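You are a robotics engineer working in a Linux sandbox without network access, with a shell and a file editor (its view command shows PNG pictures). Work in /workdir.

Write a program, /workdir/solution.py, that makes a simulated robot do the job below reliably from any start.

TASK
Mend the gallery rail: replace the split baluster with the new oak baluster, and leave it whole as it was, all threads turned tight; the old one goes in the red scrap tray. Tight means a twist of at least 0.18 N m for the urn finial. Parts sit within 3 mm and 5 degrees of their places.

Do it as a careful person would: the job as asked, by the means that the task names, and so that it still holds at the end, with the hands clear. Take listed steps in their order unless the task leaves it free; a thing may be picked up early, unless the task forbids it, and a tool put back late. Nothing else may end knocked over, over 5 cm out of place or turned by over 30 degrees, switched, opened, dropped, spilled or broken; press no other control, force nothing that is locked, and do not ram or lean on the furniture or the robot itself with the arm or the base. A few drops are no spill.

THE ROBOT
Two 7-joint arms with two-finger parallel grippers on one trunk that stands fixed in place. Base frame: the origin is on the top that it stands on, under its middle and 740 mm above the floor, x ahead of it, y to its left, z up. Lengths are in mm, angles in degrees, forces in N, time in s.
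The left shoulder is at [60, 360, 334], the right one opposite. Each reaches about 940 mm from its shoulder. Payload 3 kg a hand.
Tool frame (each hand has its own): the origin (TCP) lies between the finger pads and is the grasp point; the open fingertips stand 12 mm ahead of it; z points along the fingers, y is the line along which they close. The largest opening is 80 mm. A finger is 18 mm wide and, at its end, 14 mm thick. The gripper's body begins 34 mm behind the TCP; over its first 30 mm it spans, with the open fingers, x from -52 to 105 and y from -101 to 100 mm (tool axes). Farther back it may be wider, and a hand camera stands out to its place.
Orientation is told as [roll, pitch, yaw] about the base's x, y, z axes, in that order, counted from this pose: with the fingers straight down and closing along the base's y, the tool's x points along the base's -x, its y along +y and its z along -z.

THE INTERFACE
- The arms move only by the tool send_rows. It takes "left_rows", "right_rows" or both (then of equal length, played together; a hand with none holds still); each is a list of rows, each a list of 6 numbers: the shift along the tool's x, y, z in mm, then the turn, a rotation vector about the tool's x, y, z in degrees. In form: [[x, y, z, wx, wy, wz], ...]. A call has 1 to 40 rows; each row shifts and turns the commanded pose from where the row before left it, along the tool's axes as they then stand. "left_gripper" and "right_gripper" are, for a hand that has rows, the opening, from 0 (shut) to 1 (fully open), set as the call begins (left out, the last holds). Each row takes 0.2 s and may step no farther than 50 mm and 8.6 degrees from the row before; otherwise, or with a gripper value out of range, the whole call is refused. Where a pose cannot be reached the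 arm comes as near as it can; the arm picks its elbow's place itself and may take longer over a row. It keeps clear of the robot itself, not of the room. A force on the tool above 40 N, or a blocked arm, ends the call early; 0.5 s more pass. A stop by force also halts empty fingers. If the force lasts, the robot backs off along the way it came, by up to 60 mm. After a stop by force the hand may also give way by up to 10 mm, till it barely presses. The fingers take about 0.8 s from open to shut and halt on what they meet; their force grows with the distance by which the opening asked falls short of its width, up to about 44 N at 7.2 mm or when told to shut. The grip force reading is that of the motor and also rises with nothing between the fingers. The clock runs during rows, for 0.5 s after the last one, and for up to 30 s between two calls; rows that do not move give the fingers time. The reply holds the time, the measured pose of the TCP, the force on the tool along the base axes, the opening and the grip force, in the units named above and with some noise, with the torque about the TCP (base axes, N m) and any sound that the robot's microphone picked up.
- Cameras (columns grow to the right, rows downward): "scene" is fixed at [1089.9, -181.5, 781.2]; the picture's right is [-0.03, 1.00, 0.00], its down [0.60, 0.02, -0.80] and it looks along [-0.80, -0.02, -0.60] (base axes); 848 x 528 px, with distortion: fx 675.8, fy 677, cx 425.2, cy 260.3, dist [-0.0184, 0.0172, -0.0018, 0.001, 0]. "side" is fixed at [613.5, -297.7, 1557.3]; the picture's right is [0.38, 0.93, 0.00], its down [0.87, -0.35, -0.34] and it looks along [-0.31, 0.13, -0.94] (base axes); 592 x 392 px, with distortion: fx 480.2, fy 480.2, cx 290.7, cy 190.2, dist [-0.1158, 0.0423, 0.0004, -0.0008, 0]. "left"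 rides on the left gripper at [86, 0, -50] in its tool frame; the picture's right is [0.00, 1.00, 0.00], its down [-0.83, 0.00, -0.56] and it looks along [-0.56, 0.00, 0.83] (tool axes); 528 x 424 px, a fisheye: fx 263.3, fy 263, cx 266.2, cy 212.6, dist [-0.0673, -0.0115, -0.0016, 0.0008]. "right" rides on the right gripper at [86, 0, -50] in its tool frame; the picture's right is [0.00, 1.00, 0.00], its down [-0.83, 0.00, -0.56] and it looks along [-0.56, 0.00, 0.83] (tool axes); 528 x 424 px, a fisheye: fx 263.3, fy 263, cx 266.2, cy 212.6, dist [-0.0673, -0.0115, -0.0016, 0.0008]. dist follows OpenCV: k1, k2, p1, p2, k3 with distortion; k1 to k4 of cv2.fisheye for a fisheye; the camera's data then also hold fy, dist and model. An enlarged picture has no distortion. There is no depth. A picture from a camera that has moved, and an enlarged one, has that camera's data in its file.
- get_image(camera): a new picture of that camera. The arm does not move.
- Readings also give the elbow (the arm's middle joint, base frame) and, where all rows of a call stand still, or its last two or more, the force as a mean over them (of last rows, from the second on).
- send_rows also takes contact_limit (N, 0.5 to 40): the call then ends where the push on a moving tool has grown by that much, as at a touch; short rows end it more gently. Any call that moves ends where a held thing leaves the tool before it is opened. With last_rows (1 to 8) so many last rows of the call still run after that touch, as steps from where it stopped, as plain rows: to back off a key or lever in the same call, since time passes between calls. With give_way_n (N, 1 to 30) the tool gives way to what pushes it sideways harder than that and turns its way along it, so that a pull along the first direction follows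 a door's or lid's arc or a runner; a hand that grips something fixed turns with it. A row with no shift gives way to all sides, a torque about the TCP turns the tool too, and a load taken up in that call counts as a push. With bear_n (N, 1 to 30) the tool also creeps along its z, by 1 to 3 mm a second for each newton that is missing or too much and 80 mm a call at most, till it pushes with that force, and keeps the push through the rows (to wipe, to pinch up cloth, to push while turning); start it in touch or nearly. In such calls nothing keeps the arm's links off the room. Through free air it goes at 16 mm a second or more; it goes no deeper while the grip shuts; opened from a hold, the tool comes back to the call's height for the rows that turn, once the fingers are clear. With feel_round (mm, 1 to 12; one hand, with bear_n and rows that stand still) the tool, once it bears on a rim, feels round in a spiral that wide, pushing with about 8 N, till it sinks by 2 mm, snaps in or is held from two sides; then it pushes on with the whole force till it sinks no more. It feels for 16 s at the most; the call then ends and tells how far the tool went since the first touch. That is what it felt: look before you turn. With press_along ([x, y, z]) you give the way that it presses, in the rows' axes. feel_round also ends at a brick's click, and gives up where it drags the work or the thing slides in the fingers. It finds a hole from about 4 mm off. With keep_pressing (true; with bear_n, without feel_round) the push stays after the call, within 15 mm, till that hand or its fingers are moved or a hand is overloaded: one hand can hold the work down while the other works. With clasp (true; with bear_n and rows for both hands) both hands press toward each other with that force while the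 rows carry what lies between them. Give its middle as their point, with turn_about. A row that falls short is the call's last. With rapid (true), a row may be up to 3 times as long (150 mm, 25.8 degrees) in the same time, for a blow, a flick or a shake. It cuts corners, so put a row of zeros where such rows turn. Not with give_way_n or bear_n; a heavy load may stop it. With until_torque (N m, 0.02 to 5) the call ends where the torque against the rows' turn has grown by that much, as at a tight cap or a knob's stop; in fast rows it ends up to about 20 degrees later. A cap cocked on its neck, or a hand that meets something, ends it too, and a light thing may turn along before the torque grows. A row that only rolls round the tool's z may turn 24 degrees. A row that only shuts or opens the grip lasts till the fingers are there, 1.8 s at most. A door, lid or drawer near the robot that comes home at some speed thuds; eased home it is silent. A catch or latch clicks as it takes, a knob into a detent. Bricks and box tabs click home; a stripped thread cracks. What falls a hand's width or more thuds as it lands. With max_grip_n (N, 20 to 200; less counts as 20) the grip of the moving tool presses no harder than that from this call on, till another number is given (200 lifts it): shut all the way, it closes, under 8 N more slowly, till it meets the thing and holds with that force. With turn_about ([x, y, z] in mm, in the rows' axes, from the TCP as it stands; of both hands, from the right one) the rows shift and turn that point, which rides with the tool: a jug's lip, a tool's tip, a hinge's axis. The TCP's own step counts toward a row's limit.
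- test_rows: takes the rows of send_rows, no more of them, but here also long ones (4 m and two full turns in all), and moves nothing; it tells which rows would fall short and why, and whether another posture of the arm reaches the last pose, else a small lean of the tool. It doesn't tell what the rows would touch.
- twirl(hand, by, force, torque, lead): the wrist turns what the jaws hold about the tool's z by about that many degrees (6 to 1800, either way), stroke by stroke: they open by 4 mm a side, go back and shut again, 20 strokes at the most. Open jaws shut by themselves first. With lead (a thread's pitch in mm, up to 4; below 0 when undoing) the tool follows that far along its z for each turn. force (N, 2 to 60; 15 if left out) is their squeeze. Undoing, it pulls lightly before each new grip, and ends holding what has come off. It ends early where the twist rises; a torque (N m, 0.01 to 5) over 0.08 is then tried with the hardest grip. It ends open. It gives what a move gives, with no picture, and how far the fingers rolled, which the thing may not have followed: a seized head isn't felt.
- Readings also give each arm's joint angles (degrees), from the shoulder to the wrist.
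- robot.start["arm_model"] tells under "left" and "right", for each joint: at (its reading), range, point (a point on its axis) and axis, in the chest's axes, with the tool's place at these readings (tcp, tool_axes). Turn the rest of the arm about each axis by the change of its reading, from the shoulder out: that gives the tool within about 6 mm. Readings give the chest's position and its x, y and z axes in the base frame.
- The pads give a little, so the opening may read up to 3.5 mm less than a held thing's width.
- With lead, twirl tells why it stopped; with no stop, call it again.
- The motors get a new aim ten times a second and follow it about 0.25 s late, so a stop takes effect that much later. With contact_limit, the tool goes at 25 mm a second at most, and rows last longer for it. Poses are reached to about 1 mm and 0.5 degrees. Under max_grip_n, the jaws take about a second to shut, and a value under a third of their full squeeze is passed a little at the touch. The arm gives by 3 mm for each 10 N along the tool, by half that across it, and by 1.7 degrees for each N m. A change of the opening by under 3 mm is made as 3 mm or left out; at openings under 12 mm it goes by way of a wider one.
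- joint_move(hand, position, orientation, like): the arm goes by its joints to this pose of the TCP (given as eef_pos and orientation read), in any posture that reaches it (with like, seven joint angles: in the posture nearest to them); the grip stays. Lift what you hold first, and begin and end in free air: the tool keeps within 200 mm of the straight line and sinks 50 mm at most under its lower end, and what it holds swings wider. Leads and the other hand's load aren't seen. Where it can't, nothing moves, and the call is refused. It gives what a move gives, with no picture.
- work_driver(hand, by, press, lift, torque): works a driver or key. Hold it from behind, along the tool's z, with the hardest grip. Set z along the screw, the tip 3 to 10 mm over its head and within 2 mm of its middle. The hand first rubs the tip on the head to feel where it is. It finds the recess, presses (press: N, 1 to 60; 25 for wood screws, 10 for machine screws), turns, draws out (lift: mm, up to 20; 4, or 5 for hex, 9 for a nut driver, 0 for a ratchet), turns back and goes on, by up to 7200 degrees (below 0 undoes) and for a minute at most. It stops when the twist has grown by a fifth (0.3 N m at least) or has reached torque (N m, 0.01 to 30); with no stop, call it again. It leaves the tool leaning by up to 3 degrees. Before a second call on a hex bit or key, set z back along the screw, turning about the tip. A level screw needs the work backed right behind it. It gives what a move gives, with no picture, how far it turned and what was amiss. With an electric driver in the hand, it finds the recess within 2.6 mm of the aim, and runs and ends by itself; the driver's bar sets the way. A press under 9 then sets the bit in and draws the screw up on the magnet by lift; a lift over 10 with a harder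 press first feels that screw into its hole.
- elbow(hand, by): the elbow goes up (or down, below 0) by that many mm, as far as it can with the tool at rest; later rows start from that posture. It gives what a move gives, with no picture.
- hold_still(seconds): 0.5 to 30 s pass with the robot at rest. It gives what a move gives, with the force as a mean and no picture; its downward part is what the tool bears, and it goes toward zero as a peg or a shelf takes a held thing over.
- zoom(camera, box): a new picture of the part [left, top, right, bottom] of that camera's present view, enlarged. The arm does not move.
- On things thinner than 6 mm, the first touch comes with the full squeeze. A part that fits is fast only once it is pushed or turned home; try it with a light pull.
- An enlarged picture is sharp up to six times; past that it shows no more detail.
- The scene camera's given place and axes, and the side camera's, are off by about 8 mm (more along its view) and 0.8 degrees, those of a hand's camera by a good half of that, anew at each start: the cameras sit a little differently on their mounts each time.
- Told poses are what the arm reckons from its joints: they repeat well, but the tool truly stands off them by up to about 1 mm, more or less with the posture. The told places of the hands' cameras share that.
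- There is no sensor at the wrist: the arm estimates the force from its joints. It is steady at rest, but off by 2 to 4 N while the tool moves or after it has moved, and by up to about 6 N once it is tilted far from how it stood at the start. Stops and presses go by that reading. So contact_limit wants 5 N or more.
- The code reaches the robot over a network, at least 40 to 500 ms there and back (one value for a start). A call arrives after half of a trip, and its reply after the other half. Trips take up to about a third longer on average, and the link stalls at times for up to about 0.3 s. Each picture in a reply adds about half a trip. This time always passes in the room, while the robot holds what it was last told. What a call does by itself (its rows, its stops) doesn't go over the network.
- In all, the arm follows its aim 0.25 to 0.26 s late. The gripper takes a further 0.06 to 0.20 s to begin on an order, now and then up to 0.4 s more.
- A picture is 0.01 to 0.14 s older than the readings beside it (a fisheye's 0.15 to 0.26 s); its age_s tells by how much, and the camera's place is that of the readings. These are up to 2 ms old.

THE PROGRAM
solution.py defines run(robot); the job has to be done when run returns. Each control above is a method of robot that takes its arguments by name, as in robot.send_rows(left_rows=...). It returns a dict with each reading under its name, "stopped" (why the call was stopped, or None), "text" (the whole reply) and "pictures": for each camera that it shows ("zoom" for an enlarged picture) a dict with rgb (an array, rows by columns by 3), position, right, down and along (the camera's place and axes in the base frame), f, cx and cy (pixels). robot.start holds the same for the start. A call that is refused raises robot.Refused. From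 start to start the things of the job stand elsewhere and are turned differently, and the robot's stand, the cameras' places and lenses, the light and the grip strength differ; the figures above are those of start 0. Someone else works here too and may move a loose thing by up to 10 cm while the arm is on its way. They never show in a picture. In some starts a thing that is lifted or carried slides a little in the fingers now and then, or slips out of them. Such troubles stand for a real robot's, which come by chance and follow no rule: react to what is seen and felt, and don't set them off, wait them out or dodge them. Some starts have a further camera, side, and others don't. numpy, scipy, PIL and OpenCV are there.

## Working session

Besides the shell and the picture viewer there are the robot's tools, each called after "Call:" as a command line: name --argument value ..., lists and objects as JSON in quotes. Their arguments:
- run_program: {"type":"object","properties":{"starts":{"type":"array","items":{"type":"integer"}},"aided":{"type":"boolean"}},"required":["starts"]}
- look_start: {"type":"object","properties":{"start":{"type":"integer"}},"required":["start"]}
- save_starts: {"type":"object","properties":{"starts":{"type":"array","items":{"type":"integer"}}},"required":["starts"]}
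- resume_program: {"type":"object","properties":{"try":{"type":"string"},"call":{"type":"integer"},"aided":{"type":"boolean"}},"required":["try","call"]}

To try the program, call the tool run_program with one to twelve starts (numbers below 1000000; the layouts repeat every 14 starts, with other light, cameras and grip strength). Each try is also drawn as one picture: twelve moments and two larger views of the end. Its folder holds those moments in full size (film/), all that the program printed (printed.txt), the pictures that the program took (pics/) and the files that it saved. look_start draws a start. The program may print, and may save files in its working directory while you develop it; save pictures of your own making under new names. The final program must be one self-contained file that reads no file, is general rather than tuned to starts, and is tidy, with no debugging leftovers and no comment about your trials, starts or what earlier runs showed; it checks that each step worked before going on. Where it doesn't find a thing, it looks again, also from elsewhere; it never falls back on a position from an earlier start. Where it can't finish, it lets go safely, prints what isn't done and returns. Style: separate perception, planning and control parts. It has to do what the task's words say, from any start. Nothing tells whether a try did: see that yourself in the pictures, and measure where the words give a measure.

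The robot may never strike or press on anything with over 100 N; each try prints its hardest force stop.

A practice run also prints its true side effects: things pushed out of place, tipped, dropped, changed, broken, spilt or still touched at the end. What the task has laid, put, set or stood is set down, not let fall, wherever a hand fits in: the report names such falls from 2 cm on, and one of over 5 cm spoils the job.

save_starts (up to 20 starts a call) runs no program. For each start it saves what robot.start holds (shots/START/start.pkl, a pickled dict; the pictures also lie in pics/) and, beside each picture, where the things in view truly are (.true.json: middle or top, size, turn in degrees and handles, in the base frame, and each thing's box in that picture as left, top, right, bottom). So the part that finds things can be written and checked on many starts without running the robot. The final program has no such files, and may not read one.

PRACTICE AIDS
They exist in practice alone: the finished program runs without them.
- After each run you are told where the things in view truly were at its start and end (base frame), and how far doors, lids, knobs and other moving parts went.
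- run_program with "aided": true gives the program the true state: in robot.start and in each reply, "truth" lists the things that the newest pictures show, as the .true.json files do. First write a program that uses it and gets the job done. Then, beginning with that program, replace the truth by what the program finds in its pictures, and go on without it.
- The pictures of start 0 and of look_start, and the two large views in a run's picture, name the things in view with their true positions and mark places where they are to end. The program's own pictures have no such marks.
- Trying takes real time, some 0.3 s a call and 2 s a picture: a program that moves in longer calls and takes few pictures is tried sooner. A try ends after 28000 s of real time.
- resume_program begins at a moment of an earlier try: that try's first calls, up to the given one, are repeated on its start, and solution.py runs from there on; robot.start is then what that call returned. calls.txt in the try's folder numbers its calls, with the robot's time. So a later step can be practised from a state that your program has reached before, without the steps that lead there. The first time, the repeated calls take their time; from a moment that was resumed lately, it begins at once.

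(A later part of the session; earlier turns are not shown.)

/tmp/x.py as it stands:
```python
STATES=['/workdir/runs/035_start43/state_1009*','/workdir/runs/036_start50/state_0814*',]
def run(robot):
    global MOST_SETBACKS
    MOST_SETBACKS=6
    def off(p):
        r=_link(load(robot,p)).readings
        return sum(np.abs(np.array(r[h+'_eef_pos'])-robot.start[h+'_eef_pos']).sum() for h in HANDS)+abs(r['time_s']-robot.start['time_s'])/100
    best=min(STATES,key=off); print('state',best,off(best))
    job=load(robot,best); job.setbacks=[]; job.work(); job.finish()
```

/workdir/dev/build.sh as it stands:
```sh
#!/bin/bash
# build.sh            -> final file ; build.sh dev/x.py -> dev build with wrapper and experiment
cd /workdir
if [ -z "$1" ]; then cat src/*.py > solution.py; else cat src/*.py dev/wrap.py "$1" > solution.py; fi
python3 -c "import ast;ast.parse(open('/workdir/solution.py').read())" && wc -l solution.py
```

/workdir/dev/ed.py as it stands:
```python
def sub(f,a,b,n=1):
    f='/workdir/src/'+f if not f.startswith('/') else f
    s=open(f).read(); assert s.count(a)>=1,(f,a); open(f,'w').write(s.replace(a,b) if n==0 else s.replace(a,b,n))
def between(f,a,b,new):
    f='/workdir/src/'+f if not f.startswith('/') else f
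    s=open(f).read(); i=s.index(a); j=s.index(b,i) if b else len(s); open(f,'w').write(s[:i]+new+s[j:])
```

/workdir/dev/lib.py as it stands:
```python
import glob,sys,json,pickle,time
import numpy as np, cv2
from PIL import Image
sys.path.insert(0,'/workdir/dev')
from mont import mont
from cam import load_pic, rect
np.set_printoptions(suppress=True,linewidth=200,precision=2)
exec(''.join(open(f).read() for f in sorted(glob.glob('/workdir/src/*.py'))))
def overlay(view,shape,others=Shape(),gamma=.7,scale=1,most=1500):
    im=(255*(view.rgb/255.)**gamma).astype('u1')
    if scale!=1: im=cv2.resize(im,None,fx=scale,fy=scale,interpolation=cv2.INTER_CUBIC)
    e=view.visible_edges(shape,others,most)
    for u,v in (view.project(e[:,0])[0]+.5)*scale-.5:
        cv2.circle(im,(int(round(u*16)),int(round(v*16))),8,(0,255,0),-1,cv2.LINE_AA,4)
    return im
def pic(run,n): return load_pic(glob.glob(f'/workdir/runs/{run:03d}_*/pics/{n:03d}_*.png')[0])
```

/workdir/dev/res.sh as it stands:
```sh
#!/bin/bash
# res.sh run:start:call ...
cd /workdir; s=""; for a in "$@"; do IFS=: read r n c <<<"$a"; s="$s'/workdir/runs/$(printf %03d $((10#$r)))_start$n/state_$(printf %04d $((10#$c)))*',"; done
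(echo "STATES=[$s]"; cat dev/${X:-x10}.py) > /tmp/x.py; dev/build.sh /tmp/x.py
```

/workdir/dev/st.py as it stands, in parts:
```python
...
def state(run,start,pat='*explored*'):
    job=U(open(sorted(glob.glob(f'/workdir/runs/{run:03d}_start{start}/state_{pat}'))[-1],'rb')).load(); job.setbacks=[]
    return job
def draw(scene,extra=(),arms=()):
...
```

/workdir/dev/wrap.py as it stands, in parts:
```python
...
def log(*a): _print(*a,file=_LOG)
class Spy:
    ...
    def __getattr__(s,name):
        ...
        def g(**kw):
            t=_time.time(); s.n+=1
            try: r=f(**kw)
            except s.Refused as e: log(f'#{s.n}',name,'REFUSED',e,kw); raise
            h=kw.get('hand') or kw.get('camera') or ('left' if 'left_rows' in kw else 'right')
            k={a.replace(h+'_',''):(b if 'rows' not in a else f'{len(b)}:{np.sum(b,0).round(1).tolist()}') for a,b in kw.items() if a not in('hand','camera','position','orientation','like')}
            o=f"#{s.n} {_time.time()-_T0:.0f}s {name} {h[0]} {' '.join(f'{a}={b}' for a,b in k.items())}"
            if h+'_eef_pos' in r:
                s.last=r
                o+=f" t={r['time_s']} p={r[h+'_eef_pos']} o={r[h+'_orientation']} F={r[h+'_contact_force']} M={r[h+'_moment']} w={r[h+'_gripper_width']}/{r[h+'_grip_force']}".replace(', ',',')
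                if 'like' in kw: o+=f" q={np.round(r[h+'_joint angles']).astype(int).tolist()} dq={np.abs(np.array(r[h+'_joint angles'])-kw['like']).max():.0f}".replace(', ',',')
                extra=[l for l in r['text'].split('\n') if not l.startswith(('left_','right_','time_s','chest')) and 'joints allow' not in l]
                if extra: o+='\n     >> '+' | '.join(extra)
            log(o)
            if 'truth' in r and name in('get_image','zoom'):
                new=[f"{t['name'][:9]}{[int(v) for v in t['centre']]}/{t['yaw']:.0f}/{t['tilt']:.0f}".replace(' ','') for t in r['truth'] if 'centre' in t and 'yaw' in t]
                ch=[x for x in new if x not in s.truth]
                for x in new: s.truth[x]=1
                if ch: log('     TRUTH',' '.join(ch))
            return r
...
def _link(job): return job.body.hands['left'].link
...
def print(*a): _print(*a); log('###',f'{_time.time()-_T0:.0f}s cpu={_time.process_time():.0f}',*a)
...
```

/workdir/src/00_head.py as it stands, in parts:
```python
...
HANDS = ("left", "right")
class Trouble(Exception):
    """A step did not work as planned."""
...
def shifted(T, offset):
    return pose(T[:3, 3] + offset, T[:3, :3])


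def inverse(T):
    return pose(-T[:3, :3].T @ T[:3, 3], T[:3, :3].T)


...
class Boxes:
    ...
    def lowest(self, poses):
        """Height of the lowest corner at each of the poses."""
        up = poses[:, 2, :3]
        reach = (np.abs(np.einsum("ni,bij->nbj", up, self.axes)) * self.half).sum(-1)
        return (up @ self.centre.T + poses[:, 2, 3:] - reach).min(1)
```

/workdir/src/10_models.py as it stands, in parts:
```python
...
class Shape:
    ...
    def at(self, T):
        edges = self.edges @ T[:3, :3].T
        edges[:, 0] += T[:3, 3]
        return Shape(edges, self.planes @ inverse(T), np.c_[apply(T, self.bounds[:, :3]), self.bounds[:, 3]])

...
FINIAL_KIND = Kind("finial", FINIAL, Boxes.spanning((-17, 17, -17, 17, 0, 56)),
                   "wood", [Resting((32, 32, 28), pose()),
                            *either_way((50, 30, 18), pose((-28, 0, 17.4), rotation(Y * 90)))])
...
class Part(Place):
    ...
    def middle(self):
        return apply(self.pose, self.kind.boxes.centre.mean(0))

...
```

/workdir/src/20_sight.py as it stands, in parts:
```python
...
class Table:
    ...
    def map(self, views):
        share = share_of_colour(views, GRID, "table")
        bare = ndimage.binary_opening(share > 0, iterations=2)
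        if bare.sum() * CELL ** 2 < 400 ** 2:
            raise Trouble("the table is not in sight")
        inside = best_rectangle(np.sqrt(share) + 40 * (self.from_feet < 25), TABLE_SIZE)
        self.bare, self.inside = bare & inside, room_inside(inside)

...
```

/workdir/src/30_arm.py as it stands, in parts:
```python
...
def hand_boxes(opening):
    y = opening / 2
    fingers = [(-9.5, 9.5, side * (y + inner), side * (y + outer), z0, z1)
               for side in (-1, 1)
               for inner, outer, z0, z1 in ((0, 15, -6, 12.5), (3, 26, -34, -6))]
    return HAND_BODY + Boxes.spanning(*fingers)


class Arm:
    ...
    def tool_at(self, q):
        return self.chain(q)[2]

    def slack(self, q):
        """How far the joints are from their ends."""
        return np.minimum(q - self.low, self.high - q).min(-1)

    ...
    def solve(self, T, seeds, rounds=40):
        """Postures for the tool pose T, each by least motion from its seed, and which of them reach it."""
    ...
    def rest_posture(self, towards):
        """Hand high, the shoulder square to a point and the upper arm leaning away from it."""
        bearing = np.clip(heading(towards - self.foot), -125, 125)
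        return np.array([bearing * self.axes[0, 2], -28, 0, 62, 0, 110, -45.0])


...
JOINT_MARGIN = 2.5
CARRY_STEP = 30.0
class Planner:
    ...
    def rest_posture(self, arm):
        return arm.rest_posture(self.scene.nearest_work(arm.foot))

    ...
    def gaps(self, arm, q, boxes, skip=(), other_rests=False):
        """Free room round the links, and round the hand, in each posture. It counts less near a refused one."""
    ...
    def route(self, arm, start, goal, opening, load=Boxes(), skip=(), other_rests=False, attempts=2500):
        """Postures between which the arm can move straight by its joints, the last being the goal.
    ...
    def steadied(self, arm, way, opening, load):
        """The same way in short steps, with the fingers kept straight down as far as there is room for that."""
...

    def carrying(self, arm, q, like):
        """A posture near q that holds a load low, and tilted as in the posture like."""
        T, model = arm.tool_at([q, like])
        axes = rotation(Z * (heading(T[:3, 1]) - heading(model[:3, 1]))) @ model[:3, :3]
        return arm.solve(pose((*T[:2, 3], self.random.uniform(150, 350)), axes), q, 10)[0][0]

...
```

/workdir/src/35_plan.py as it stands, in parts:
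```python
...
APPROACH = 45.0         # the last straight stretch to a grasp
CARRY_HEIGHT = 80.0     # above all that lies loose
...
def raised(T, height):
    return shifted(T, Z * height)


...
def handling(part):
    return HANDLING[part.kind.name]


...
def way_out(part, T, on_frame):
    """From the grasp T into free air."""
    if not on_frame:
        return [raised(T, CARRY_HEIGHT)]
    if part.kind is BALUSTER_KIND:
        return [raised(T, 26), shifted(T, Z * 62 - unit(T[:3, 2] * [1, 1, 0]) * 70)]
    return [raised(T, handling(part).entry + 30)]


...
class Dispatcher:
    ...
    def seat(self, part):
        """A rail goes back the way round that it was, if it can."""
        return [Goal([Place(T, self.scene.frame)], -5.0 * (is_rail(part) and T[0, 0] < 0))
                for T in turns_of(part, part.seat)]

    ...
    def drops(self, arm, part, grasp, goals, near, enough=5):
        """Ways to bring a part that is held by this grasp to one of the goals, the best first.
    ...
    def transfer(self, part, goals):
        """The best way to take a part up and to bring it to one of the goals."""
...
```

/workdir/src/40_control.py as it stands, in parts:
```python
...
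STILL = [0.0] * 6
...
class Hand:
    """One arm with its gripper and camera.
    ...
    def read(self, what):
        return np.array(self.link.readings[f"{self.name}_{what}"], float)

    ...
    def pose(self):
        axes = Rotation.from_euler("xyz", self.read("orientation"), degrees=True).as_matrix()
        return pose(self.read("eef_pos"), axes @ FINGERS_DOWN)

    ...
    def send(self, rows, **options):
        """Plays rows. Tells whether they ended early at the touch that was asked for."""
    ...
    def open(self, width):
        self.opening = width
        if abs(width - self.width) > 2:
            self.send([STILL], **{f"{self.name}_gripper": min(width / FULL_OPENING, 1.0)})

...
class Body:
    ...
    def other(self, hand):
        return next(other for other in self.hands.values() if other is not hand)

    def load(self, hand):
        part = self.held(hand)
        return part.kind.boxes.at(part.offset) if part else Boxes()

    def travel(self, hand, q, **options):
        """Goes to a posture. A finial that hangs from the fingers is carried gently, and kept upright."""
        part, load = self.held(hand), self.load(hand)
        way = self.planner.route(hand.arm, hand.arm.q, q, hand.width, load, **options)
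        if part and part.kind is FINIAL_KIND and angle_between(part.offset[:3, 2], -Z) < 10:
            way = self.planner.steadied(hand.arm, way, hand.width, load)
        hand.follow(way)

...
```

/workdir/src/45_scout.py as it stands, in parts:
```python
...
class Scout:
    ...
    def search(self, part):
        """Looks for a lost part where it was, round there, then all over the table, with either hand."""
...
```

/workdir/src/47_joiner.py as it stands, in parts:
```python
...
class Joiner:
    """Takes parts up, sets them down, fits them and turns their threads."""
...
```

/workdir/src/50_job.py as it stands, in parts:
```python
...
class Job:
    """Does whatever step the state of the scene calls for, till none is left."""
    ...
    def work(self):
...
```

```bash
cd /workdir/dev; sed -i "s/if not l.startswith(('left_','right_','time_s','chest'))/if not l.startswith(('left_','right_','time_s','chest','head pan'))/" wrap.py; cat /tmp/sl.py | head -30; cat > /tmp/sl2.py <<'E'
import re,glob,numpy as np
for f in sorted(glob.glob('/workdir/runs/*/log.txt')):
    L=open(f).read().split('\n'); step=''; g=None; path=0; last=None
    for i,l in enumerate(L):
        m=re.search(r'Step: (.*)',l)
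        if m: step=m[1]
        m=re.match(r'#(\d+) \S+ (\w+) ([lr]) .* t=([\d.]+) p=(\[[^\]]*\]).* w=([\d.]+)/([\d.]+)',l)
        if not m: continue
        p=np.array(eval(m[5])); w=float(m[6]); t=float(m[4])
        if 'max_grip_n=200' in l: g=(t,p,w); path=0; last=p; continue
        if 'gripper=' in l or m[2]=='twirl': g=None
        if g and g[2]>10:
            path+=np.linalg.norm(p-last); last=p
            if w<g[2]-6:
                if 'finial' in step or 'scenario' in step and 30<g[2]<36:
                    nxt=next((x for x in L[i:i+120] if 'TRUTH' in x and 'urnf' in x),'')
                    print(f[14:25],m[1],step,'from',g[1].round().astype(int),'at',p.round().astype(int),'path %.0f t %.0f'%(path,t-g[0]),m[2],re.findall(r'urnfinia(\S+)',nxt))
                g=None
E
python3 /tmp/sl2.py
```

```text
import re,glob
runs=0
for f in sorted(glob.glob('/workdir/runs/0[23]*/log.txt')):
    L=open(f).read().split('\n'); step=''; n=0
    if any('Step: find the parts' in l for l in L): runs+=1
    for i,l in enumerate(L):
        if 'Step:' in l: step=l.split('Step: ')[1]
        if 'TROUBLE' in l and ('left the t' in l or 'has left' in l):
            prev=[x for x in L[:i] if x.startswith('#') and ' p=' in x]
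            k=max((j for j,x in enumerate(prev) if 'max_grip_n=200' in x),default=0)
            p=re.search(r'p=(\[[^\]]*\])',prev[-1])[1]; key={'finial':'urn','top rail':'mold','sub rail':'mort','split baluster':'split','new baluster':'oak'}
            kk=next((v for a,v in key.items() if a in step),'')
            T=next((t for x in L[i:i+400] if 'TRUTH' in x for t in x.split()[1:] if t.startswith(kk) and not(kk=='oak' and ',90]' in t)),'?')
            print(f[14:25],step[:24].ljust(24),prev[-1].split()[2][:5],'calls after grip',len(prev)-1-k,p,T)
print(runs)
023_start8/ 214 take off the finial from [382 104 224] at [448 231 222] path 175 t 11 joint_move ['[372,-5,18]/49/90']
025_start8/ 248 take off the finial from [382 104 218] at [423  62 243] path 90 t 9 joint_move ['[418,60,28]/97/0']
029_start27 1121 take off the finial from [  21 -191  218] at [ 217 -162  273] path 232 t 11 joint_move ['[-220,-128,-722]/88/90']
031_start35 665 fit the finial from [ 150 -220   30] at [ 151 -221   75] path 45 t 2 send_rows ['[151,-221,28]/83/0']
031_start40 680 fit the finial from [370 569  30] at [515 466 276] path 355 t 11 joint_move ['[1620,417,-722]/-50/90']
036_start50 775 scenario from [427 456  34] at [469  11 162] path 543 t 15 joint_move ['[544,18,18]/144/90']
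036_start50 888 fit the finial from [231 249  24] at [231 248  62] path 37 t 2 send_rows ['[230,251,18]/-150/90']
042_start55 623 fit the finial from [ 260 -230   29] at [ 260 -232   68] path 38 t 2 send_rows ['[261,-231,28]/90/0']
042_start55 666 fit the finial from [ 261 -231   30] at [ 254 -169  198] path 189 t 14 joint_move ['[721,-851,-722]/122/90']
```

```bash
cd /workdir/dev; sed -n 1,94p ../src/30_arm.py | grep -n "def solve" -A32 | cut -d- -f2- ; cat > /tmp/hp.py <<'E'
import re,glob,numpy as np,sys
for f in sorted(glob.glob(f'/workdir/runs/{sys.argv[1]}*/log.txt')):
    L=open(f).read().split('\n'); step=''; P=None; out=[]
    for l in L:
        m=re.search(r'Step: (.*)',l)
        if m:
            step=m[1]
        m=re.match(r'#(\d+) \S+ (\w+) ([lr]) .* t=([\d.]+) p=(\[[^\]]*\]).* w=([\d.]+)/([\d.]+)',l)
        if not m or 'finial' not in step: continue
        p=np.array(eval(m[5]))
        if 'max_grip_n=200' in l: P=[p]; h=m[3]; continue
        if P and m[3]==h:
            if 'gripper=' in l:
                P=np.array(P); d=np.linalg.norm(np.diff(P,axis=0),axis=1); z=(P[1:,2]+P[:-1,2])/2
                out.append(f"{step[:3]} {d[z>100].sum():.0f}/{d.sum():.0f} zmax {z.max():.0f}"); P=None
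            else: P.append(p)
    print(f[14:25],' | '.join(out))
E
python3 /tmp/hp.py 042
```

```text
73:    def solve(self, T, seeds, rounds=40):
        """Postures for the tool pose T, each by least motion from its seed, and which of them reach it."""
        q = np.array(seeds, float, ndmin=2)
        for _ in range(rounds):
            points, axes, tool = self.chain(q)
            spin = Rotation.from_matrix(T[:3, :3] @ tool[:, :3, :3].transpose(0, 2, 1)).as_rotvec()
            error = np.c_[(T[:3, 3] - tool[:, :3, 3]) / 300, spin]
            size = np.linalg.norm(error, axis=1)
            if size.max() < 1e-4:
                break
            J = np.concatenate([np.cross(axes, tool[:, None, :3, 3] - points) / 300, axes], 2)
            H = J.transpose(0, 2, 1) @ J + (1e-5 + 0.05 * size ** 2)[:, None, None] * np.eye(6)
            q = np.clip(q + np.degrees(J @ np.linalg.solve(H, error[..., None]))[..., 0], self.low, self.high)
        return q, size < 1e-3

    def spheres(self, q):
        """Centres and radii of spheres that cover the links, and the tool's pose."""
        points, axes, tool = self.chain(q)
        S, E, W = points[:, 1], points[:, 3], points[:, 4]
        a2, a4, a6 = (self.mirror * axes[:, i] for i in (1, 3, 5))
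        upper = unit(points[:, 2] - S)
        fore = axes[:, 4] * np.sign((axes[:, 4] * (W - E)).sum(1))[:, None]
042_start51 tak 444/522 zmax 254 | tak 452/533 zmax 249 | fit 435/514 zmax 249 | fit 409/488 zmax 249
042_start52 tak 386/464 zmax 250 | tak 529/610 zmax 277 | fit 440/521 zmax 276 | fit 526/607 zmax 276
042_start54 tak 1059/1140 zmax 249 | tak 302/382 zmax 249 | fit 1139/1219 zmax 250 | fit 283/363 zmax 250
042_start55 tak 536/615 zmax 283 | tak 422/501 zmax 252 | fit 0/38 zmax 49 | fit 110/189 zmax 186
042_start56 tak 462/542 zmax 254 | tak 449/530 zmax 250 | fit 66/226 zmax 113 | fit 437/518 zmax 249 | fit 442/522 zmax 248
042_start57 tak 534/613 zmax 286 | tak 441/521 zmax 250 | fit 393/473 zmax 249 | fit 430/511 zmax 248
042_start58 tak 321/400 zmax 262 | tak 962/1042 zmax 302 | fit 290/370 zmax 250 | fit 453/614 zmax 212 | fit 292/373 zmax 249
```

```bash
cd /workdir/dev; cat > /tmp/e.py <<'E'
from ed import *
sub('30_arm.py','''    def carrying(self, arm, q, like):''','''    def lowered(self, arm, steps, opening, load):
        """The same steps, with the load as near the table as there is room for, where a fall does least harm."""
        boxes, steps = hand_boxes(opening) + load, [arm.q, *steps]
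        for index in list(range(1, len(steps) - 1)) * 16:
            before, T, after = arm.tool_at(steps[index - 1:index + 2])
            T = shifted(T, -Z * 15)
            if max(before[2, 3], after[2, 3]) - T[2, 3] < 2.5 * CARRY_STEP and boxes.lowest(T[None])[0] > 35:
                (q,), (reached,) = arm.solve(T, steps[index], 6)
                moves = np.linspace([steps[index - 1], steps[index + 1]], q, 5)[1:].reshape(-1, 7)
                if reached and arm.slack(q) > JOINT_MARGIN and np.min(self.gaps(arm, moves, boxes)) > 20:
                    steps[index] = q
        return steps[1:]

    def carrying(self, arm, q, like):''')
sub('40_control.py','''            way = self.planner.steadied(hand.arm, way, hand.width, load)
''','''            way = self.planner.lowered(hand.arm, self.planner.steadied(hand.arm, way, hand.width, load), hand.width, load)
''')
sub('40_control.py','is carried gently, and kept upright."""','is carried gently, upright and low."""')
sub('35_plan.py','''        return [raised(T, CARRY_HEIGHT)]''','''        return [raised(T, APPROACH if part.kind is FINIAL_KIND else CARRY_HEIGHT)]''')
E
PYTHONPATH=. python3 /tmp/e.py; cat > /tmp/low.py <<'E'
from st import *
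def prof(arm,w):
    P=arm.tool_at([arm.q,*w])[:,:3,3]; d=np.linalg.norm(np.diff(P,axis=0),axis=1); z=(P[1:,2]+P[:-1,2])/2
    return f'{d[z>100].sum():.0f}/{d.sum():.0f} first {d[:np.argmax(z>100)].sum():.0f} n{len(w)}'
for a in sys.argv[1:]:
    run,start=map(int,a.split(':')); out=[]
    for f in sorted(glob.glob(f'/workdir/runs/{run:03d}_start{start}/state_*fit-the-finial*'))[:2]:
        job=state(run,start,os.path.basename(f)[6:]); sc=job.scene; d=job.dispatcher; P=d.planner
        part=[p for p in sc.finials if p.base is None][0]
        try: t=d.transfer(part,d.seat(part))
        except Trouble: continue
        arm=t.arm; o=P.other(arm); o.q=P.rest_posture(o); arm.q=t.pick.postures[-1]; load=part.kind.boxes.at(inverse(t.grasp)); sc.parts.remove(part)
        t0=time.process_time(); w=P.steadied(arm,P.route(arm,arm.q,t.drop.postures[-1],34,load),34,load); w2=P.lowered(arm,w,34,load)
        print(start,arm.name,part.middle[:2].round(),'->',t.drop.place.pose[:2,3].round(),prof(arm,w),'=>',prof(arm,w2),'%.0fs'%(time.process_time()-t0),arm.tool_at(w2)[:,2,3].round().astype(int).tolist(),flush=True)
E
(OMP_NUM_THREADS=1 PYTHONPATH=.:$PYTHONPATH python3 /tmp/low.py 42:51 42:52 42:54 42:55 > /tmp/m1.txt 2>&1 &) ; OMP_NUM_THREADS=1 PYTHONPATH=.:$PYTHONPATH python3 /tmp/low.py 42:56 42:57 42:58 36:53; sleep 15; cat /tmp/m1.txt
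```

```text
56 left [ 250. -260.] -> [   3. -170.] 429/452 first 24 n20 => 465/511 first 46 n20 3s [80, 75, 89, 163, 190, 173, 171, 230, 256, 236, 248, 245, 244, 245, 246, 247, 247, 248, 249, 250]
57 left [ 260. -240.] -> [  12. -190.] 432/453 first 21 n17 => 359/472 first 112 n17 2s [77, 67, 73, 79, 72, 90, 162, 169, 169, 176, 174, 225, 241, 242, 244, 247, 250]
57 left [470. 310.] -> [282.  12.] 366/423 first 57 n16 => 297/499 first 202 n16 1s [70, 67, 78, 76, 104, 87, 86, 145, 175, 175, 175, 230, 240, 242, 245, 248]
58 left [350. -70.] -> [ 263. -237.] 287/306 first 19 n11 => 273/334 first 61 n11 1s [78, 69, 78, 103, 176, 190, 251, 239, 240, 254, 250]
53 left [  50. -130.] -> [ 183. -226.] 302/328 first 27 n12 => 318/409 first 90 n12 1s [100, 67, 95, 167, 177, 176, 178, 244, 239, 237, 241, 249]
53 right [ 70. 170.] -> [220. 110.] 465/487 first 22 n20 => 491/512 first 21 n20 2s [67, 73, 78, 152, 154, 188, 174, 206, 237, 237, 236, 264, 246, 241, 236, 242, 246, 248, 249, 249]
51 left [ 260. -230.] -> [   5. -219.] 397/434 first 37 n18 => 415/466 first 51 n18 3s [75, 78, 68, 89, 155, 172, 162, 159, 165, 172, 178, 246, 232, 233, 234, 234, 249, 249]
51 left [480. 310.] -> [243.  21.] 392/438 first 46 n17 => 258/506 first 248 n17 2s [71, 68, 66, 80, 94, 93, 93, 77, 106, 180, 175, 199, 238, 247, 241, 240, 249]
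52 left [ 250. -250.] -> [  26. -211.] 405/431 first 26 n18 => 361/425 first 65 n18 3s [70, 68, 68, 71, 75, 99, 168, 169, 169, 181, 171, 177, 247, 238, 248, 247, 247, 250]
52 left [630. 150.] -> [239.  47.] 482/520 first 38 n18 => 301/564 first 263 n18 2s [70, 66, 75, 83, 89, 94, 81, 81, 93, 162, 184, 187, 173, 201, 242, 251, 243, 249]
54 left [370. 570.] -> [  85. -108.] 746/1043 first 297 n37 => 668/1234 first 450 n37 3s [75, 75, 76, 77, 79, 67, 71, 90, 80, 85, 92, 84, 76, 85, 94, 148, 159, 164, 171, 180, 175, 172, 111, 66, 77, 90, 164, 179, 181, 169, 173, 220, 238, 241, 245, 248, 250]
54 right [200. 200.] -> [337. 118.] 242/269 first 27 n10 => 274/319 first 45 n10 1s [102, 85, 157, 172, 173, 173, 218, 233, 240, 249]
```

```bash
cd /workdir/dev; cat > /tmp/e.py <<'E'
from ed import *
between('30_arm.py','    def lowered(self','    def carrying(','')
sub('40_control.py','''            way = self.planner.lowered(hand.arm, self.planner.steadied(hand.arm, way, hand.width, load), hand.width, load)
''','''            way = self.planner.steadied(hand.arm, way, hand.width, load)
''')
sub('40_control.py','is carried gently, upright and low."""','is carried gently, and kept upright."""')
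sub('35_plan.py','''        return [raised(T, APPROACH if part.kind is FINIAL_KIND else CARRY_HEIGHT)]''','''        return [raised(T, CARRY_HEIGHT)]''')
E
PYTHONPATH=. python3 /tmp/e.py; cat > x14.py <<'E'
def run(robot):
    global MOST_SETBACKS
    MOST_SETBACKS=1
    def off(p):
        r=_link(load(robot,p)).readings
        return sum(np.abs(np.array(r[h+'_eef_pos'])-robot.start[h+'_eef_pos']).sum() for h in HANDS)+abs(r['time_s']-robot.start['time_s'])/100
    job=load(robot,min(STATES,key=off)); job.setbacks=[]
    old=Hand.close
    Hand.close=lambda s,force=200: old(s,20 if force==200 else force)
    def stop(*a): raise Trouble('carried')
    Joiner.screw_on=stop; Joiner.set_down=stop; Job.recover=lambda s:None
    job.work()
    h=job.body.hands['left']; h.send([STILL]*30)
E
X=x14 ./res.sh 42:55:646; grep -h -B1 -A1 "left the tool\|in the way" ../runs/0[34]*/log.txt | grep "^#[0-9]" | grep " w=" | sed -E 's/ o=[^ ]*//; s/ q=.*//; s/rows=[^t]*t_limit/ /' | cut -c1-170 | awk 'NR<=400' | grep -v "gripper=" | head -30
```

```text
2551 solution.py
#483 709s send_rows r rows=16:[45.8, -0.0, -65.6, 0.0, 0.0, 0.0] contact_limit=15 t=834.0 p=[412.6,-148.3,87.1] F=[-1.1,0.8,-0.5] M=[-0.04,-0.19,-0.17] w=0.0/21.0
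#408 651s joint_move r  t=663.8 p=[352.7,45.2,207.0] F=[0.0,-0.3,1.2] M=[-0.03,-0.04,-0.13] w=0.0/26.7
#665 855s send_rows l rows=16:[-0.0, 0.0, -80.0, 0.0, 0.0, 0.0] contact_limit=15 t=935.7 p=[150.7,-221.0,74.8] F=[1.2,-1.0,2.0] M=[0.04,0.17,-0.09] w=0.0/26.8
#499 790s send_rows r rows=16:[16.7, -0.1, -78.2, 0.0, 0.0, 0.0] contact_limit=15 t=779.9 p=[260.3,259.4,113.3] F=[0.7,0.2,-1.7] M=[-0.11,-0.04,-0.06] w=11.7/0.2
#352 692s joint_move l  t=655.5 p=[341.9,-1.2,196.7] F=[-1.0,1.8,-0.1] M=[0.08,-0.07,0.08] w=0.0/25.6
#680 961s joint_move l  t=1086.4 p=[515.4,465.8,275.6] F=[0.3,1.1,-0.3] M=[0.09,-0.06,0.1] w=0.0/24.9
#398 781s joint_move l  t=729.0 p=[488.7,23.5,97.9] F=[0.5,-0.3,0.1] M=[-0.18,-0.02,0.08] w=0.0/27.2
#576 945s joint_move r  t=1037.9 p=[284.3,-116.7,191.2] F=[0.1,1.2,1.6] M=[-0.51,0.14,-0.2] w=0.0/26.9
#776 1127s send_rows r rows=16:[16.5, -0.0, -78.3, 0.0, 0.0, 0.0] contact_limit=15 t=1326.4 p=[249.1,190.2,88.5] F=[1.0,0.8,1.5] M=[-0.17,0.05,-0.02] w=40.8/0.0
#512 840s joint_move l  t=960.4 p=[340.1,138.5,112.5] F=[0.0,1.2,0.2] M=[-0.26,0.03,0.03] w=0.0/33.0
#424 746s send_rows r rows=16:[53.4, -0.0, -59.5, 0.0, 0.0, 0.0] contact_limit=15 t=772.7 p=[398.5,-85.7,96.5] F=[1.9,-1.7,-2.6] M=[0.43,-0.16,0.37] w=0.0/29.6
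#325 523s send_rows r rows=14:[14.4, 0.1, -67.5, 0.0, 0.0, 0.0] contact_limit=15 t=582.3 p=[259.4,56.3,223.3] F=[1.7,-1.2,0.1] M=[0.08,0.02,0.06] w=13.0/0.0
#775 1575s joint_move l  t=1478.5 p=[469.0,11.4,162.5] F=[1.8,-1.7,-0.6] M=[-0.1,0.1,0.01] w=0.0/17.6
#888 1859s send_rows r rows=16:[0.0, 0.0, -80.0, 0.0, 0.0, 0.0] contact_limit=15 t=1750.5 p=[231.0,248.5,61.6] F=[-1.2,0.5,-0.8] M=[-0.1,-0.41,-0.08] w=0.0/19.8
#568 483s send_rows r rows=16:[16.6, 0.1, -78.3, 0.0, 0.0, 0.0] contact_limit=15 t=878.7 p=[291.7,321.5,40.7] F=[-1.0,-1.6,1.9] M=[0.08,-0.31,0.06] w=23.9/0.0
#666 910s joint_move l  t=952.3 p=[254.4,-168.8,198.3] F=[0.4,-0.9,0.8] M=[0.16,-0.03,-0.06] w=0.0/30.8
```

Call:
resume_program --try "042_start55" --call 646 --aided true

```text
start 55: the program ran to its end; ended at 961 s after 20 calls; force stops 0; side effects: none; picture: runs/043_start55/film.png
truly, at the start (base frame, mm): gallery base rail middle [151.0, -89.0, 95.0], turned 43.0 degrees; oak baluster middle [69.0, -165.0, 90.0], turned 43.0 degrees; oak baluster middle [110.0, -127.0, 90.0], turned 43.0 degrees; oak baluster middle [151.0, -89.0, 90.0], turned 43.0 degrees; oak baluster middle [372.0, -55.0, 11.0], turned 83.0 degrees; oak baluster middle [232.0, -12.0, 90.0], turned 43.0 degrees; mortised sub rail middle [151.0, -89.0, 157.0], turned 43.0 degrees; molded top rail middle [151.0, -89.0, 173.0], turned 43.0 degrees; urn finial middle [28.0, -204.0, 209.0], turned 43.0 degrees; urn finial middle [273.0, 26.0, 209.0], turned 43.0 degrees; split baluster middle [191.0, -50.0, 90.0], turned 43.0 degrees; red scrap tray top [417.0, 106.0, 4.0], turned 45.0 degrees; red scrap tray middle [417.0, 106.0, 15.0], turned 45.0 degrees
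truly, at the end (base frame, mm): gallery base rail middle [150.0, -89.0, 95.0], turned 43.0 degrees; oak baluster middle [69.0, -166.0, 90.0], turned 43.0 degrees; oak baluster middle [110.0, -127.0, 90.0], turned 43.0 degrees; oak baluster middle [150.0, -89.0, 90.0], turned 43.0 degrees; oak baluster middle [191.0, -50.0, 90.0], turned -137.0 degrees; oak baluster middle [232.0, -12.0, 90.0], turned 43.0 degrees; mortised sub rail middle [150.0, -89.0, 157.0], turned 44.0 degrees; molded top rail middle [150.0, -89.0, 173.0], turned 43.0 degrees; urn finial middle [418.0, -12.0, 18.0], turned -134.0 degrees; urn finial middle [470.0, 310.0, 28.0], turned 149.0 degrees; split baluster middle [417.0, 106.0, 15.0], turned -135.0 degrees; red scrap tray top [417.0, 106.0, 4.0], turned 45.0 degrees; red scrap tray middle [417.0, 106.0, 15.0], turned 45.0 degrees
Step: fit the finial
Setback: the left arm was stopped: stopped (left hand): the held thing left the tool; the commanded pose is now the measured one
```

```bash
cd /workdir/dev; tail -6 ../runs/043_start55/log.txt | cut -c1-230; sed -i 's/    Hand.close=lambda.*/    Hand.close=lambda s,force=200: s.send([STILL]*3,max_grip_n=200,**{s.name+"_gripper":31.5\/80})/' x14.py; X=x14 ./res.sh 42:55:646
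```

```text
#664 583s joint_move l  t=952.4 p=[255.6,-181.1,173.4] o=[0.1,0.0,-18.6] F=[-0.5,-0.7,0.5] M=[0.14,-0.07,-0.19] w=34.2/19.6 q=[82,17,-12,121,5,42,48] dq=2
#665 585s joint_move l  t=954.0 p=[254.3,-168.6,196.8] o=[0.3,-0.1,-25.2] F=[-0.7,0.4,-1.1] M=[0.11,-0.06,-0.09] w=20.5/0.1 q=[73,13,-3,123,1,44,44] dq=2
     >> heard: thud | stopped (left hand): the held thing left the tool; the commanded pose is now the measured one
   TROUBLE the left arm was stopped: stopped (left hand): the held thing left the tool; the commanded pose is now the measured one
### 585s cpu=11 Setback: the left arm was stopped: stopped (left hand): the held thing left the tool; the commanded pose is now the measured one
#666 587s send_rows l rows=30:[0.0, 0.0, 0.0, 0.0, 0.0, 0.0] t=960.6 p=[254.3,-168.4,196.8] o=[0.3,0.0,-25.2] F=[-0.4,0.5,-0.4] M=[0.1,-0.04,-0.09] w=0.0/14.4
2551 solution.py
```

Call:
resume_program --try "042_start55" --call 646 --aided true

```text
start 55: the program ran to its end; ended at 974 s after 34 calls; force stops 0; side effects: gallery finial0 is still touched; picture: runs/044_start55/film.png
truly, at the start (base frame, mm): gallery base rail middle [151.0, -89.0, 95.0], turned 43.0 degrees; oak baluster middle [69.0, -165.0, 90.0], turned 43.0 degrees; oak baluster middle [110.0, -127.0, 90.0], turned 43.0 degrees; oak baluster middle [151.0, -89.0, 90.0], turned 43.0 degrees; oak baluster middle [372.0, -55.0, 11.0], turned 83.0 degrees; oak baluster middle [232.0, -12.0, 90.0], turned 43.0 degrees; mortised sub rail middle [151.0, -89.0, 157.0], turned 43.0 degrees; molded top rail middle [151.0, -89.0, 173.0], turned 43.0 degrees; urn finial middle [28.0, -204.0, 209.0], turned 43.0 degrees; urn finial middle [273.0, 26.0, 209.0], turned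 43.0 degrees; split baluster middle [191.0, -50.0, 90.0], turned 43.0 degrees; red scrap tray top [417.0, 106.0, 4.0], turned 45.0 degrees; red scrap tray middle [417.0, 106.0, 15.0], turned 45.0 degrees
truly, at the end (base frame, mm): gallery base rail middle [150.0, -89.0, 95.0], turned 43.0 degrees; oak baluster middle [69.0, -166.0, 90.0], turned 43.0 degrees; oak baluster middle [110.0, -127.0, 90.0], turned 43.0 degrees; oak baluster middle [150.0, -89.0, 90.0], turned 43.0 degrees; oak baluster middle [191.0, -50.0, 90.0], turned -137.0 degrees; oak baluster middle [232.0, -12.0, 90.0], turned 43.0 degrees; mortised sub rail middle [150.0, -89.0, 157.0], turned 44.0 degrees; molded top rail middle [150.0, -89.0, 173.0], turned 43.0 degrees; urn finial middle [28.0, -206.0, 248.0], turned 99.0 degrees; urn finial middle [470.0, 310.0, 28.0], turned 149.0 degrees; split baluster middle [417.0, 106.0, 15.0], turned -135.0 degrees; red scrap tray top [417.0, 106.0, 4.0], turned 45.0 degrees; leaflet middle [-249.0, -194.0, 133.0], turned 34.0 degrees
Step: fit the finial
Setback: carried
```

```bash
cd /workdir/runs; grep -E "^#|>>|HELD|TRUTH" 044_start55/log.txt | grep -v "zoom\|get_image" | sed -E 's/ o=[^ ]*//; s/ M=[^ ]*//; s/ q=.*//' | cut -c1-170
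```

```text
### 0s cpu=1 Step: fit the finial
#647 8s joint_move l  t=929.1 p=[260.7,-230.5,100.0] F=[-0.7,-1.0,1.3] w=56.2/0.0
#648 8s send_rows l rows=1:[0.0, 0.0, 0.0, 0.0, 0.0, 0.0] t=930.0 p=[260.6,-230.3,99.8] F=[-0.8,-1.1,1.9] w=56.2/0.0
     TRUTH galleryb[150,-89,95]/43/0 oakbalus[69,-166,90]/43/0 oakbalus[110,-127,90]/43/0 oakbalus[150,-89,90]/43/0 oakbalus[191,-50,90]/-137/0 oakbalus[232,-12,90]/43/0 
#651 10s send_rows l rows=1:[-0.8, 0.7, 24.8, 0.1, 0.2, 0.1] t=931.3 p=[261.6,-230.5,75.3] F=[-0.7,-0.1,0.5] w=56.2/0.2
#652 10s send_rows l rows=1:[0.0, 0.0, 0.0, 0.0, 0.0, 0.0] t=932.1 p=[261.5,-230.3,75.3] F=[-0.8,-0.5,0.7] w=56.2/0.0
#654 12s send_rows l rows=9:[0.0, 0.0, 45.0, 0.0, 0.0, 0.0] contact_limit=9 t=934.7 p=[262.3,-230.9,29.5] F=[-1.6,0.0,0.8] w=56.2/0.1
#655 12s send_rows l rows=3:[-0.0, -0.3, -0.3, -0.1, -0.2, -0.0] t=936.0 p=[261.7,-230.8,30.7] F=[-0.5,0.2,-0.1] w=56.2/0.1
#656 13s send_rows l rows=3:[0.0, 0.0, 0.0, 0.0, 0.0, 0.0] max_grip_n=200 gripper=0.39375 t=937.5 p=[261.7,-230.8,30.7] F=[-0.5,0.1,0.0] w=34.2/19.6
#657 15s send_rows l rows=16:[0.2, -0.1, -80.0, 0.0, 0.0, 0.0] contact_limit=15 t=941.4 p=[261.5,-230.8,110.4] F=[-1.1,-1.4,0.4] w=34.2/19.1
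#658 16s send_rows l rows=1:[0.0, 0.0, 0.0, 0.0, 0.0, 0.0] t=942.2 p=[261.6,-230.8,110.2] F=[-1.1,-1.3,0.5] w=34.2/19.7
     TRUTH urnfinia[262,-232,107]/90/0
   HELD finial change [ 0.58  0.02 -0.45 -0.1  -0.52 -0.09] vs nominal [ 0.46  0.02  0.11 -0.1  -0.68 -0.09] at [ 261.65 -230.54   80.1 ]
#661 20s joint_move l  t=945.4 p=[262.2,-220.8,119.1] F=[-1.6,-1.0,-0.5] w=34.2/19.6
#662 21s joint_move l  t=946.6 p=[260.9,-210.9,129.3] F=[0.7,-3.2,-0.5] w=34.2/19.1
#663 22s joint_move l  t=947.9 p=[259.9,-201.8,140.1] F=[0.4,-0.1,-0.9] w=34.2/19.3
#664 23s joint_move l  t=949.1 p=[259.2,-193.1,152.0] F=[-0.2,-1.0,0.2] w=34.2/19.9
#665 23s joint_move l  t=950.2 p=[255.8,-180.4,173.0] F=[0.5,0.0,-1.5] w=34.2/19.7
#666 24s joint_move l  t=951.2 p=[254.6,-168.5,197.9] F=[-0.8,-1.2,0.1] w=34.2/19.3
#667 25s joint_move l  t=952.2 p=[253.1,-155.1,223.8] F=[-0.5,-1.4,-0.5] w=34.2/19.3
#668 25s joint_move l  t=953.3 p=[253.5,-139.6,247.3] F=[-0.5,0.6,0.6] w=34.2/19.0
#669 26s joint_move l  t=954.3 p=[253.8,-122.8,267.4] F=[0.4,-0.5,0.8] w=34.2/19.6
#670 27s joint_move l  t=955.7 p=[230.6,-132.4,258.9] F=[-1.2,-1.2,0.1] w=34.2/19.3
#671 28s joint_move l  t=957.2 p=[205.9,-140.7,251.3] F=[-0.8,1.2,0.6] w=34.2/19.2
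#672 29s joint_move l  t=958.7 p=[182.1,-149.0,245.0] F=[0.2,-1.7,0.3] w=34.2/19.4
#673 29s joint_move l  t=959.7 p=[157.5,-155.9,241.3] F=[-0.1,-0.4,0.1] w=34.2/19.8
#674 30s joint_move l  t=960.6 p=[133.0,-162.7,239.4] F=[0.7,0.5,-0.2] w=34.2/19.4
#675 30s joint_move l  t=961.5 p=[108.0,-168.9,240.1] F=[1.0,0.8,-1.0] w=34.2/19.3
#676 31s joint_move l  t=963.3 p=[84.0,-173.9,242.3] F=[0.7,0.4,-0.3] w=34.2/19.3
#677 32s joint_move l  t=964.2 p=[63.9,-178.9,245.3] F=[-0.8,-0.2,0.1] w=34.2/18.9
#678 33s joint_move l  t=965.9 p=[43.2,-182.8,251.0] F=[-1.8,-1.2,-0.7] w=34.2/19.1
#679 34s joint_move l  t=967.1 p=[28.3,-204.2,249.4] F=[-1.7,-1.3,-0.9] w=34.2/18.9
### 34s cpu=8 Setback: carried
#680 37s send_rows l rows=30:[0.0, 0.0, 0.0, 0.0, 0.0, 0.0] t=973.7 p=[28.0,-204.3,249.5] F=[-1.7,-1.1,-0.4] w=34.2/19.8
```

```bash
cd /workdir; rm dev/x14.py; grep -E "PLAN finial|Setback" runs/042_start58/log.txt runs/042_start56/log.txt | cut -c5-150; grep -l "stopover" runs/0[34]*/printed.txt | tr '\n' ' '; ls runs/042_start58/state*fit-the-finial* | xargs -n1 basename; cat > /tmp/a.py <<'E'
from st import *
f=sorted(glob.glob('/workdir/runs/042_start58/state_*fit-the-finial*'))[1]
job=state(42,58,os.path.basename(f)[6:]); sc=job.scene; d=job.dispatcher; P=d.planner
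part=[p for p in sc.finials if p.base is None][0]; print(part.middle)
picks=d.picks(part,handling(part).grasps); print([(a.name,round(p.score,1)) for a,g,p in picks])
for arm in P.arms.values(): print(arm.name,[round(a.score,1) for a in d.drops(arm,part,handling(part).grasps[0],d.seat(part),None)])
for k in range(2):
    try: t=d.transfer(part,d.seat(part)); print('ok',t.arm.name)
    except Trouble as e: print(e)
cv2.imwrite('/tmp/v.png',draw(sc)[60:400,30:560,::-1])
E
cd dev; OMP_NUM_THREADS=1 PYTHONPATH=.:$PYTHONPATH python3 /tmp/a.py
```

```text
/042_start58/log.txt:   PLAN finial left scores 1.1 6.1 to [350. -70.  28.] yaw 0 cpu 15
/042_start58/log.txt:   PLAN finial right scores 1.1 4.8 to [-20. 200.  28.] yaw 0 cpu 44
/042_start58/log.txt:   PLAN finial left scores -0.5 1.1 to [ 262.87 -237.35  211.04] yaw 134 cpu 7
/042_start58/log.txt:   PLAN finial right scores -2.6 0.6 to [350. 110.  28.] yaw 0 cpu 12
/042_start58/log.txt:### 1303s cpu=377 Setback: the finial needed a stopover
/042_start58/log.txt:   PLAN finial right scores -0.3 1.0 to [156.06  81.45 209.61] yaw 139 cpu 6
/042_start56/log.txt:   PLAN finial left scores 0.1 5.4 to [ 250. -260.   28.] yaw 0 cpu 18
/042_start56/log.txt:   PLAN finial left scores 1.1 5.9 to [470. 310.  28.] yaw 0 cpu 21
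/042_start56/log.txt:   PLAN finial left scores -0.6 0.2 to [   2.54 -169.8   210.74] yaw 88 cpu 5
/042_start56/log.txt:### 747s cpu=159 Setback: the finial is not where it was
/042_start56/log.txt:   PLAN finial right scores -0.3 1.5 to [ 260. -250.   28.] yaw 0 cpu 6
/042_start56/log.txt:### 946s cpu=286 Setback: the finial needed a stopover
/042_start56/log.txt:   PLAN finial left scores -0.5 0.0 to [   2.54 -169.8   210.74] yaw 88 cpu 4
/042_start56/log.txt:   PLAN finial left scores -0.2 1.1 to [293.72  -3.04 209.69] yaw -80 cpu 6
runs/030_start31/printed.txt runs/031_start38/printed.txt runs/034_start37/printed.txt runs/035_start45/printed.txt runs/036_start45/printed.txt runs/036_start50/printed.txt runs/038_start50/printed.txt runs/042_start56/printed.txt runs/042_start58/printed.txt state_0593_fit-the-finial.pkl
state_0707_fit-the-finial.pkl
state_0761_fit-the-finial.pkl
[-20. 200.  28.]
[]
left [np.float64(0.1), np.float64(0.1), np.float64(-0.2), np.float64(-0.3), np.float64(-0.5)]
right [np.float64(1.1), np.float64(1.0), np.float64(1.0), np.float64(1.0), np.float64(1.0)]
ok right
ok right
```

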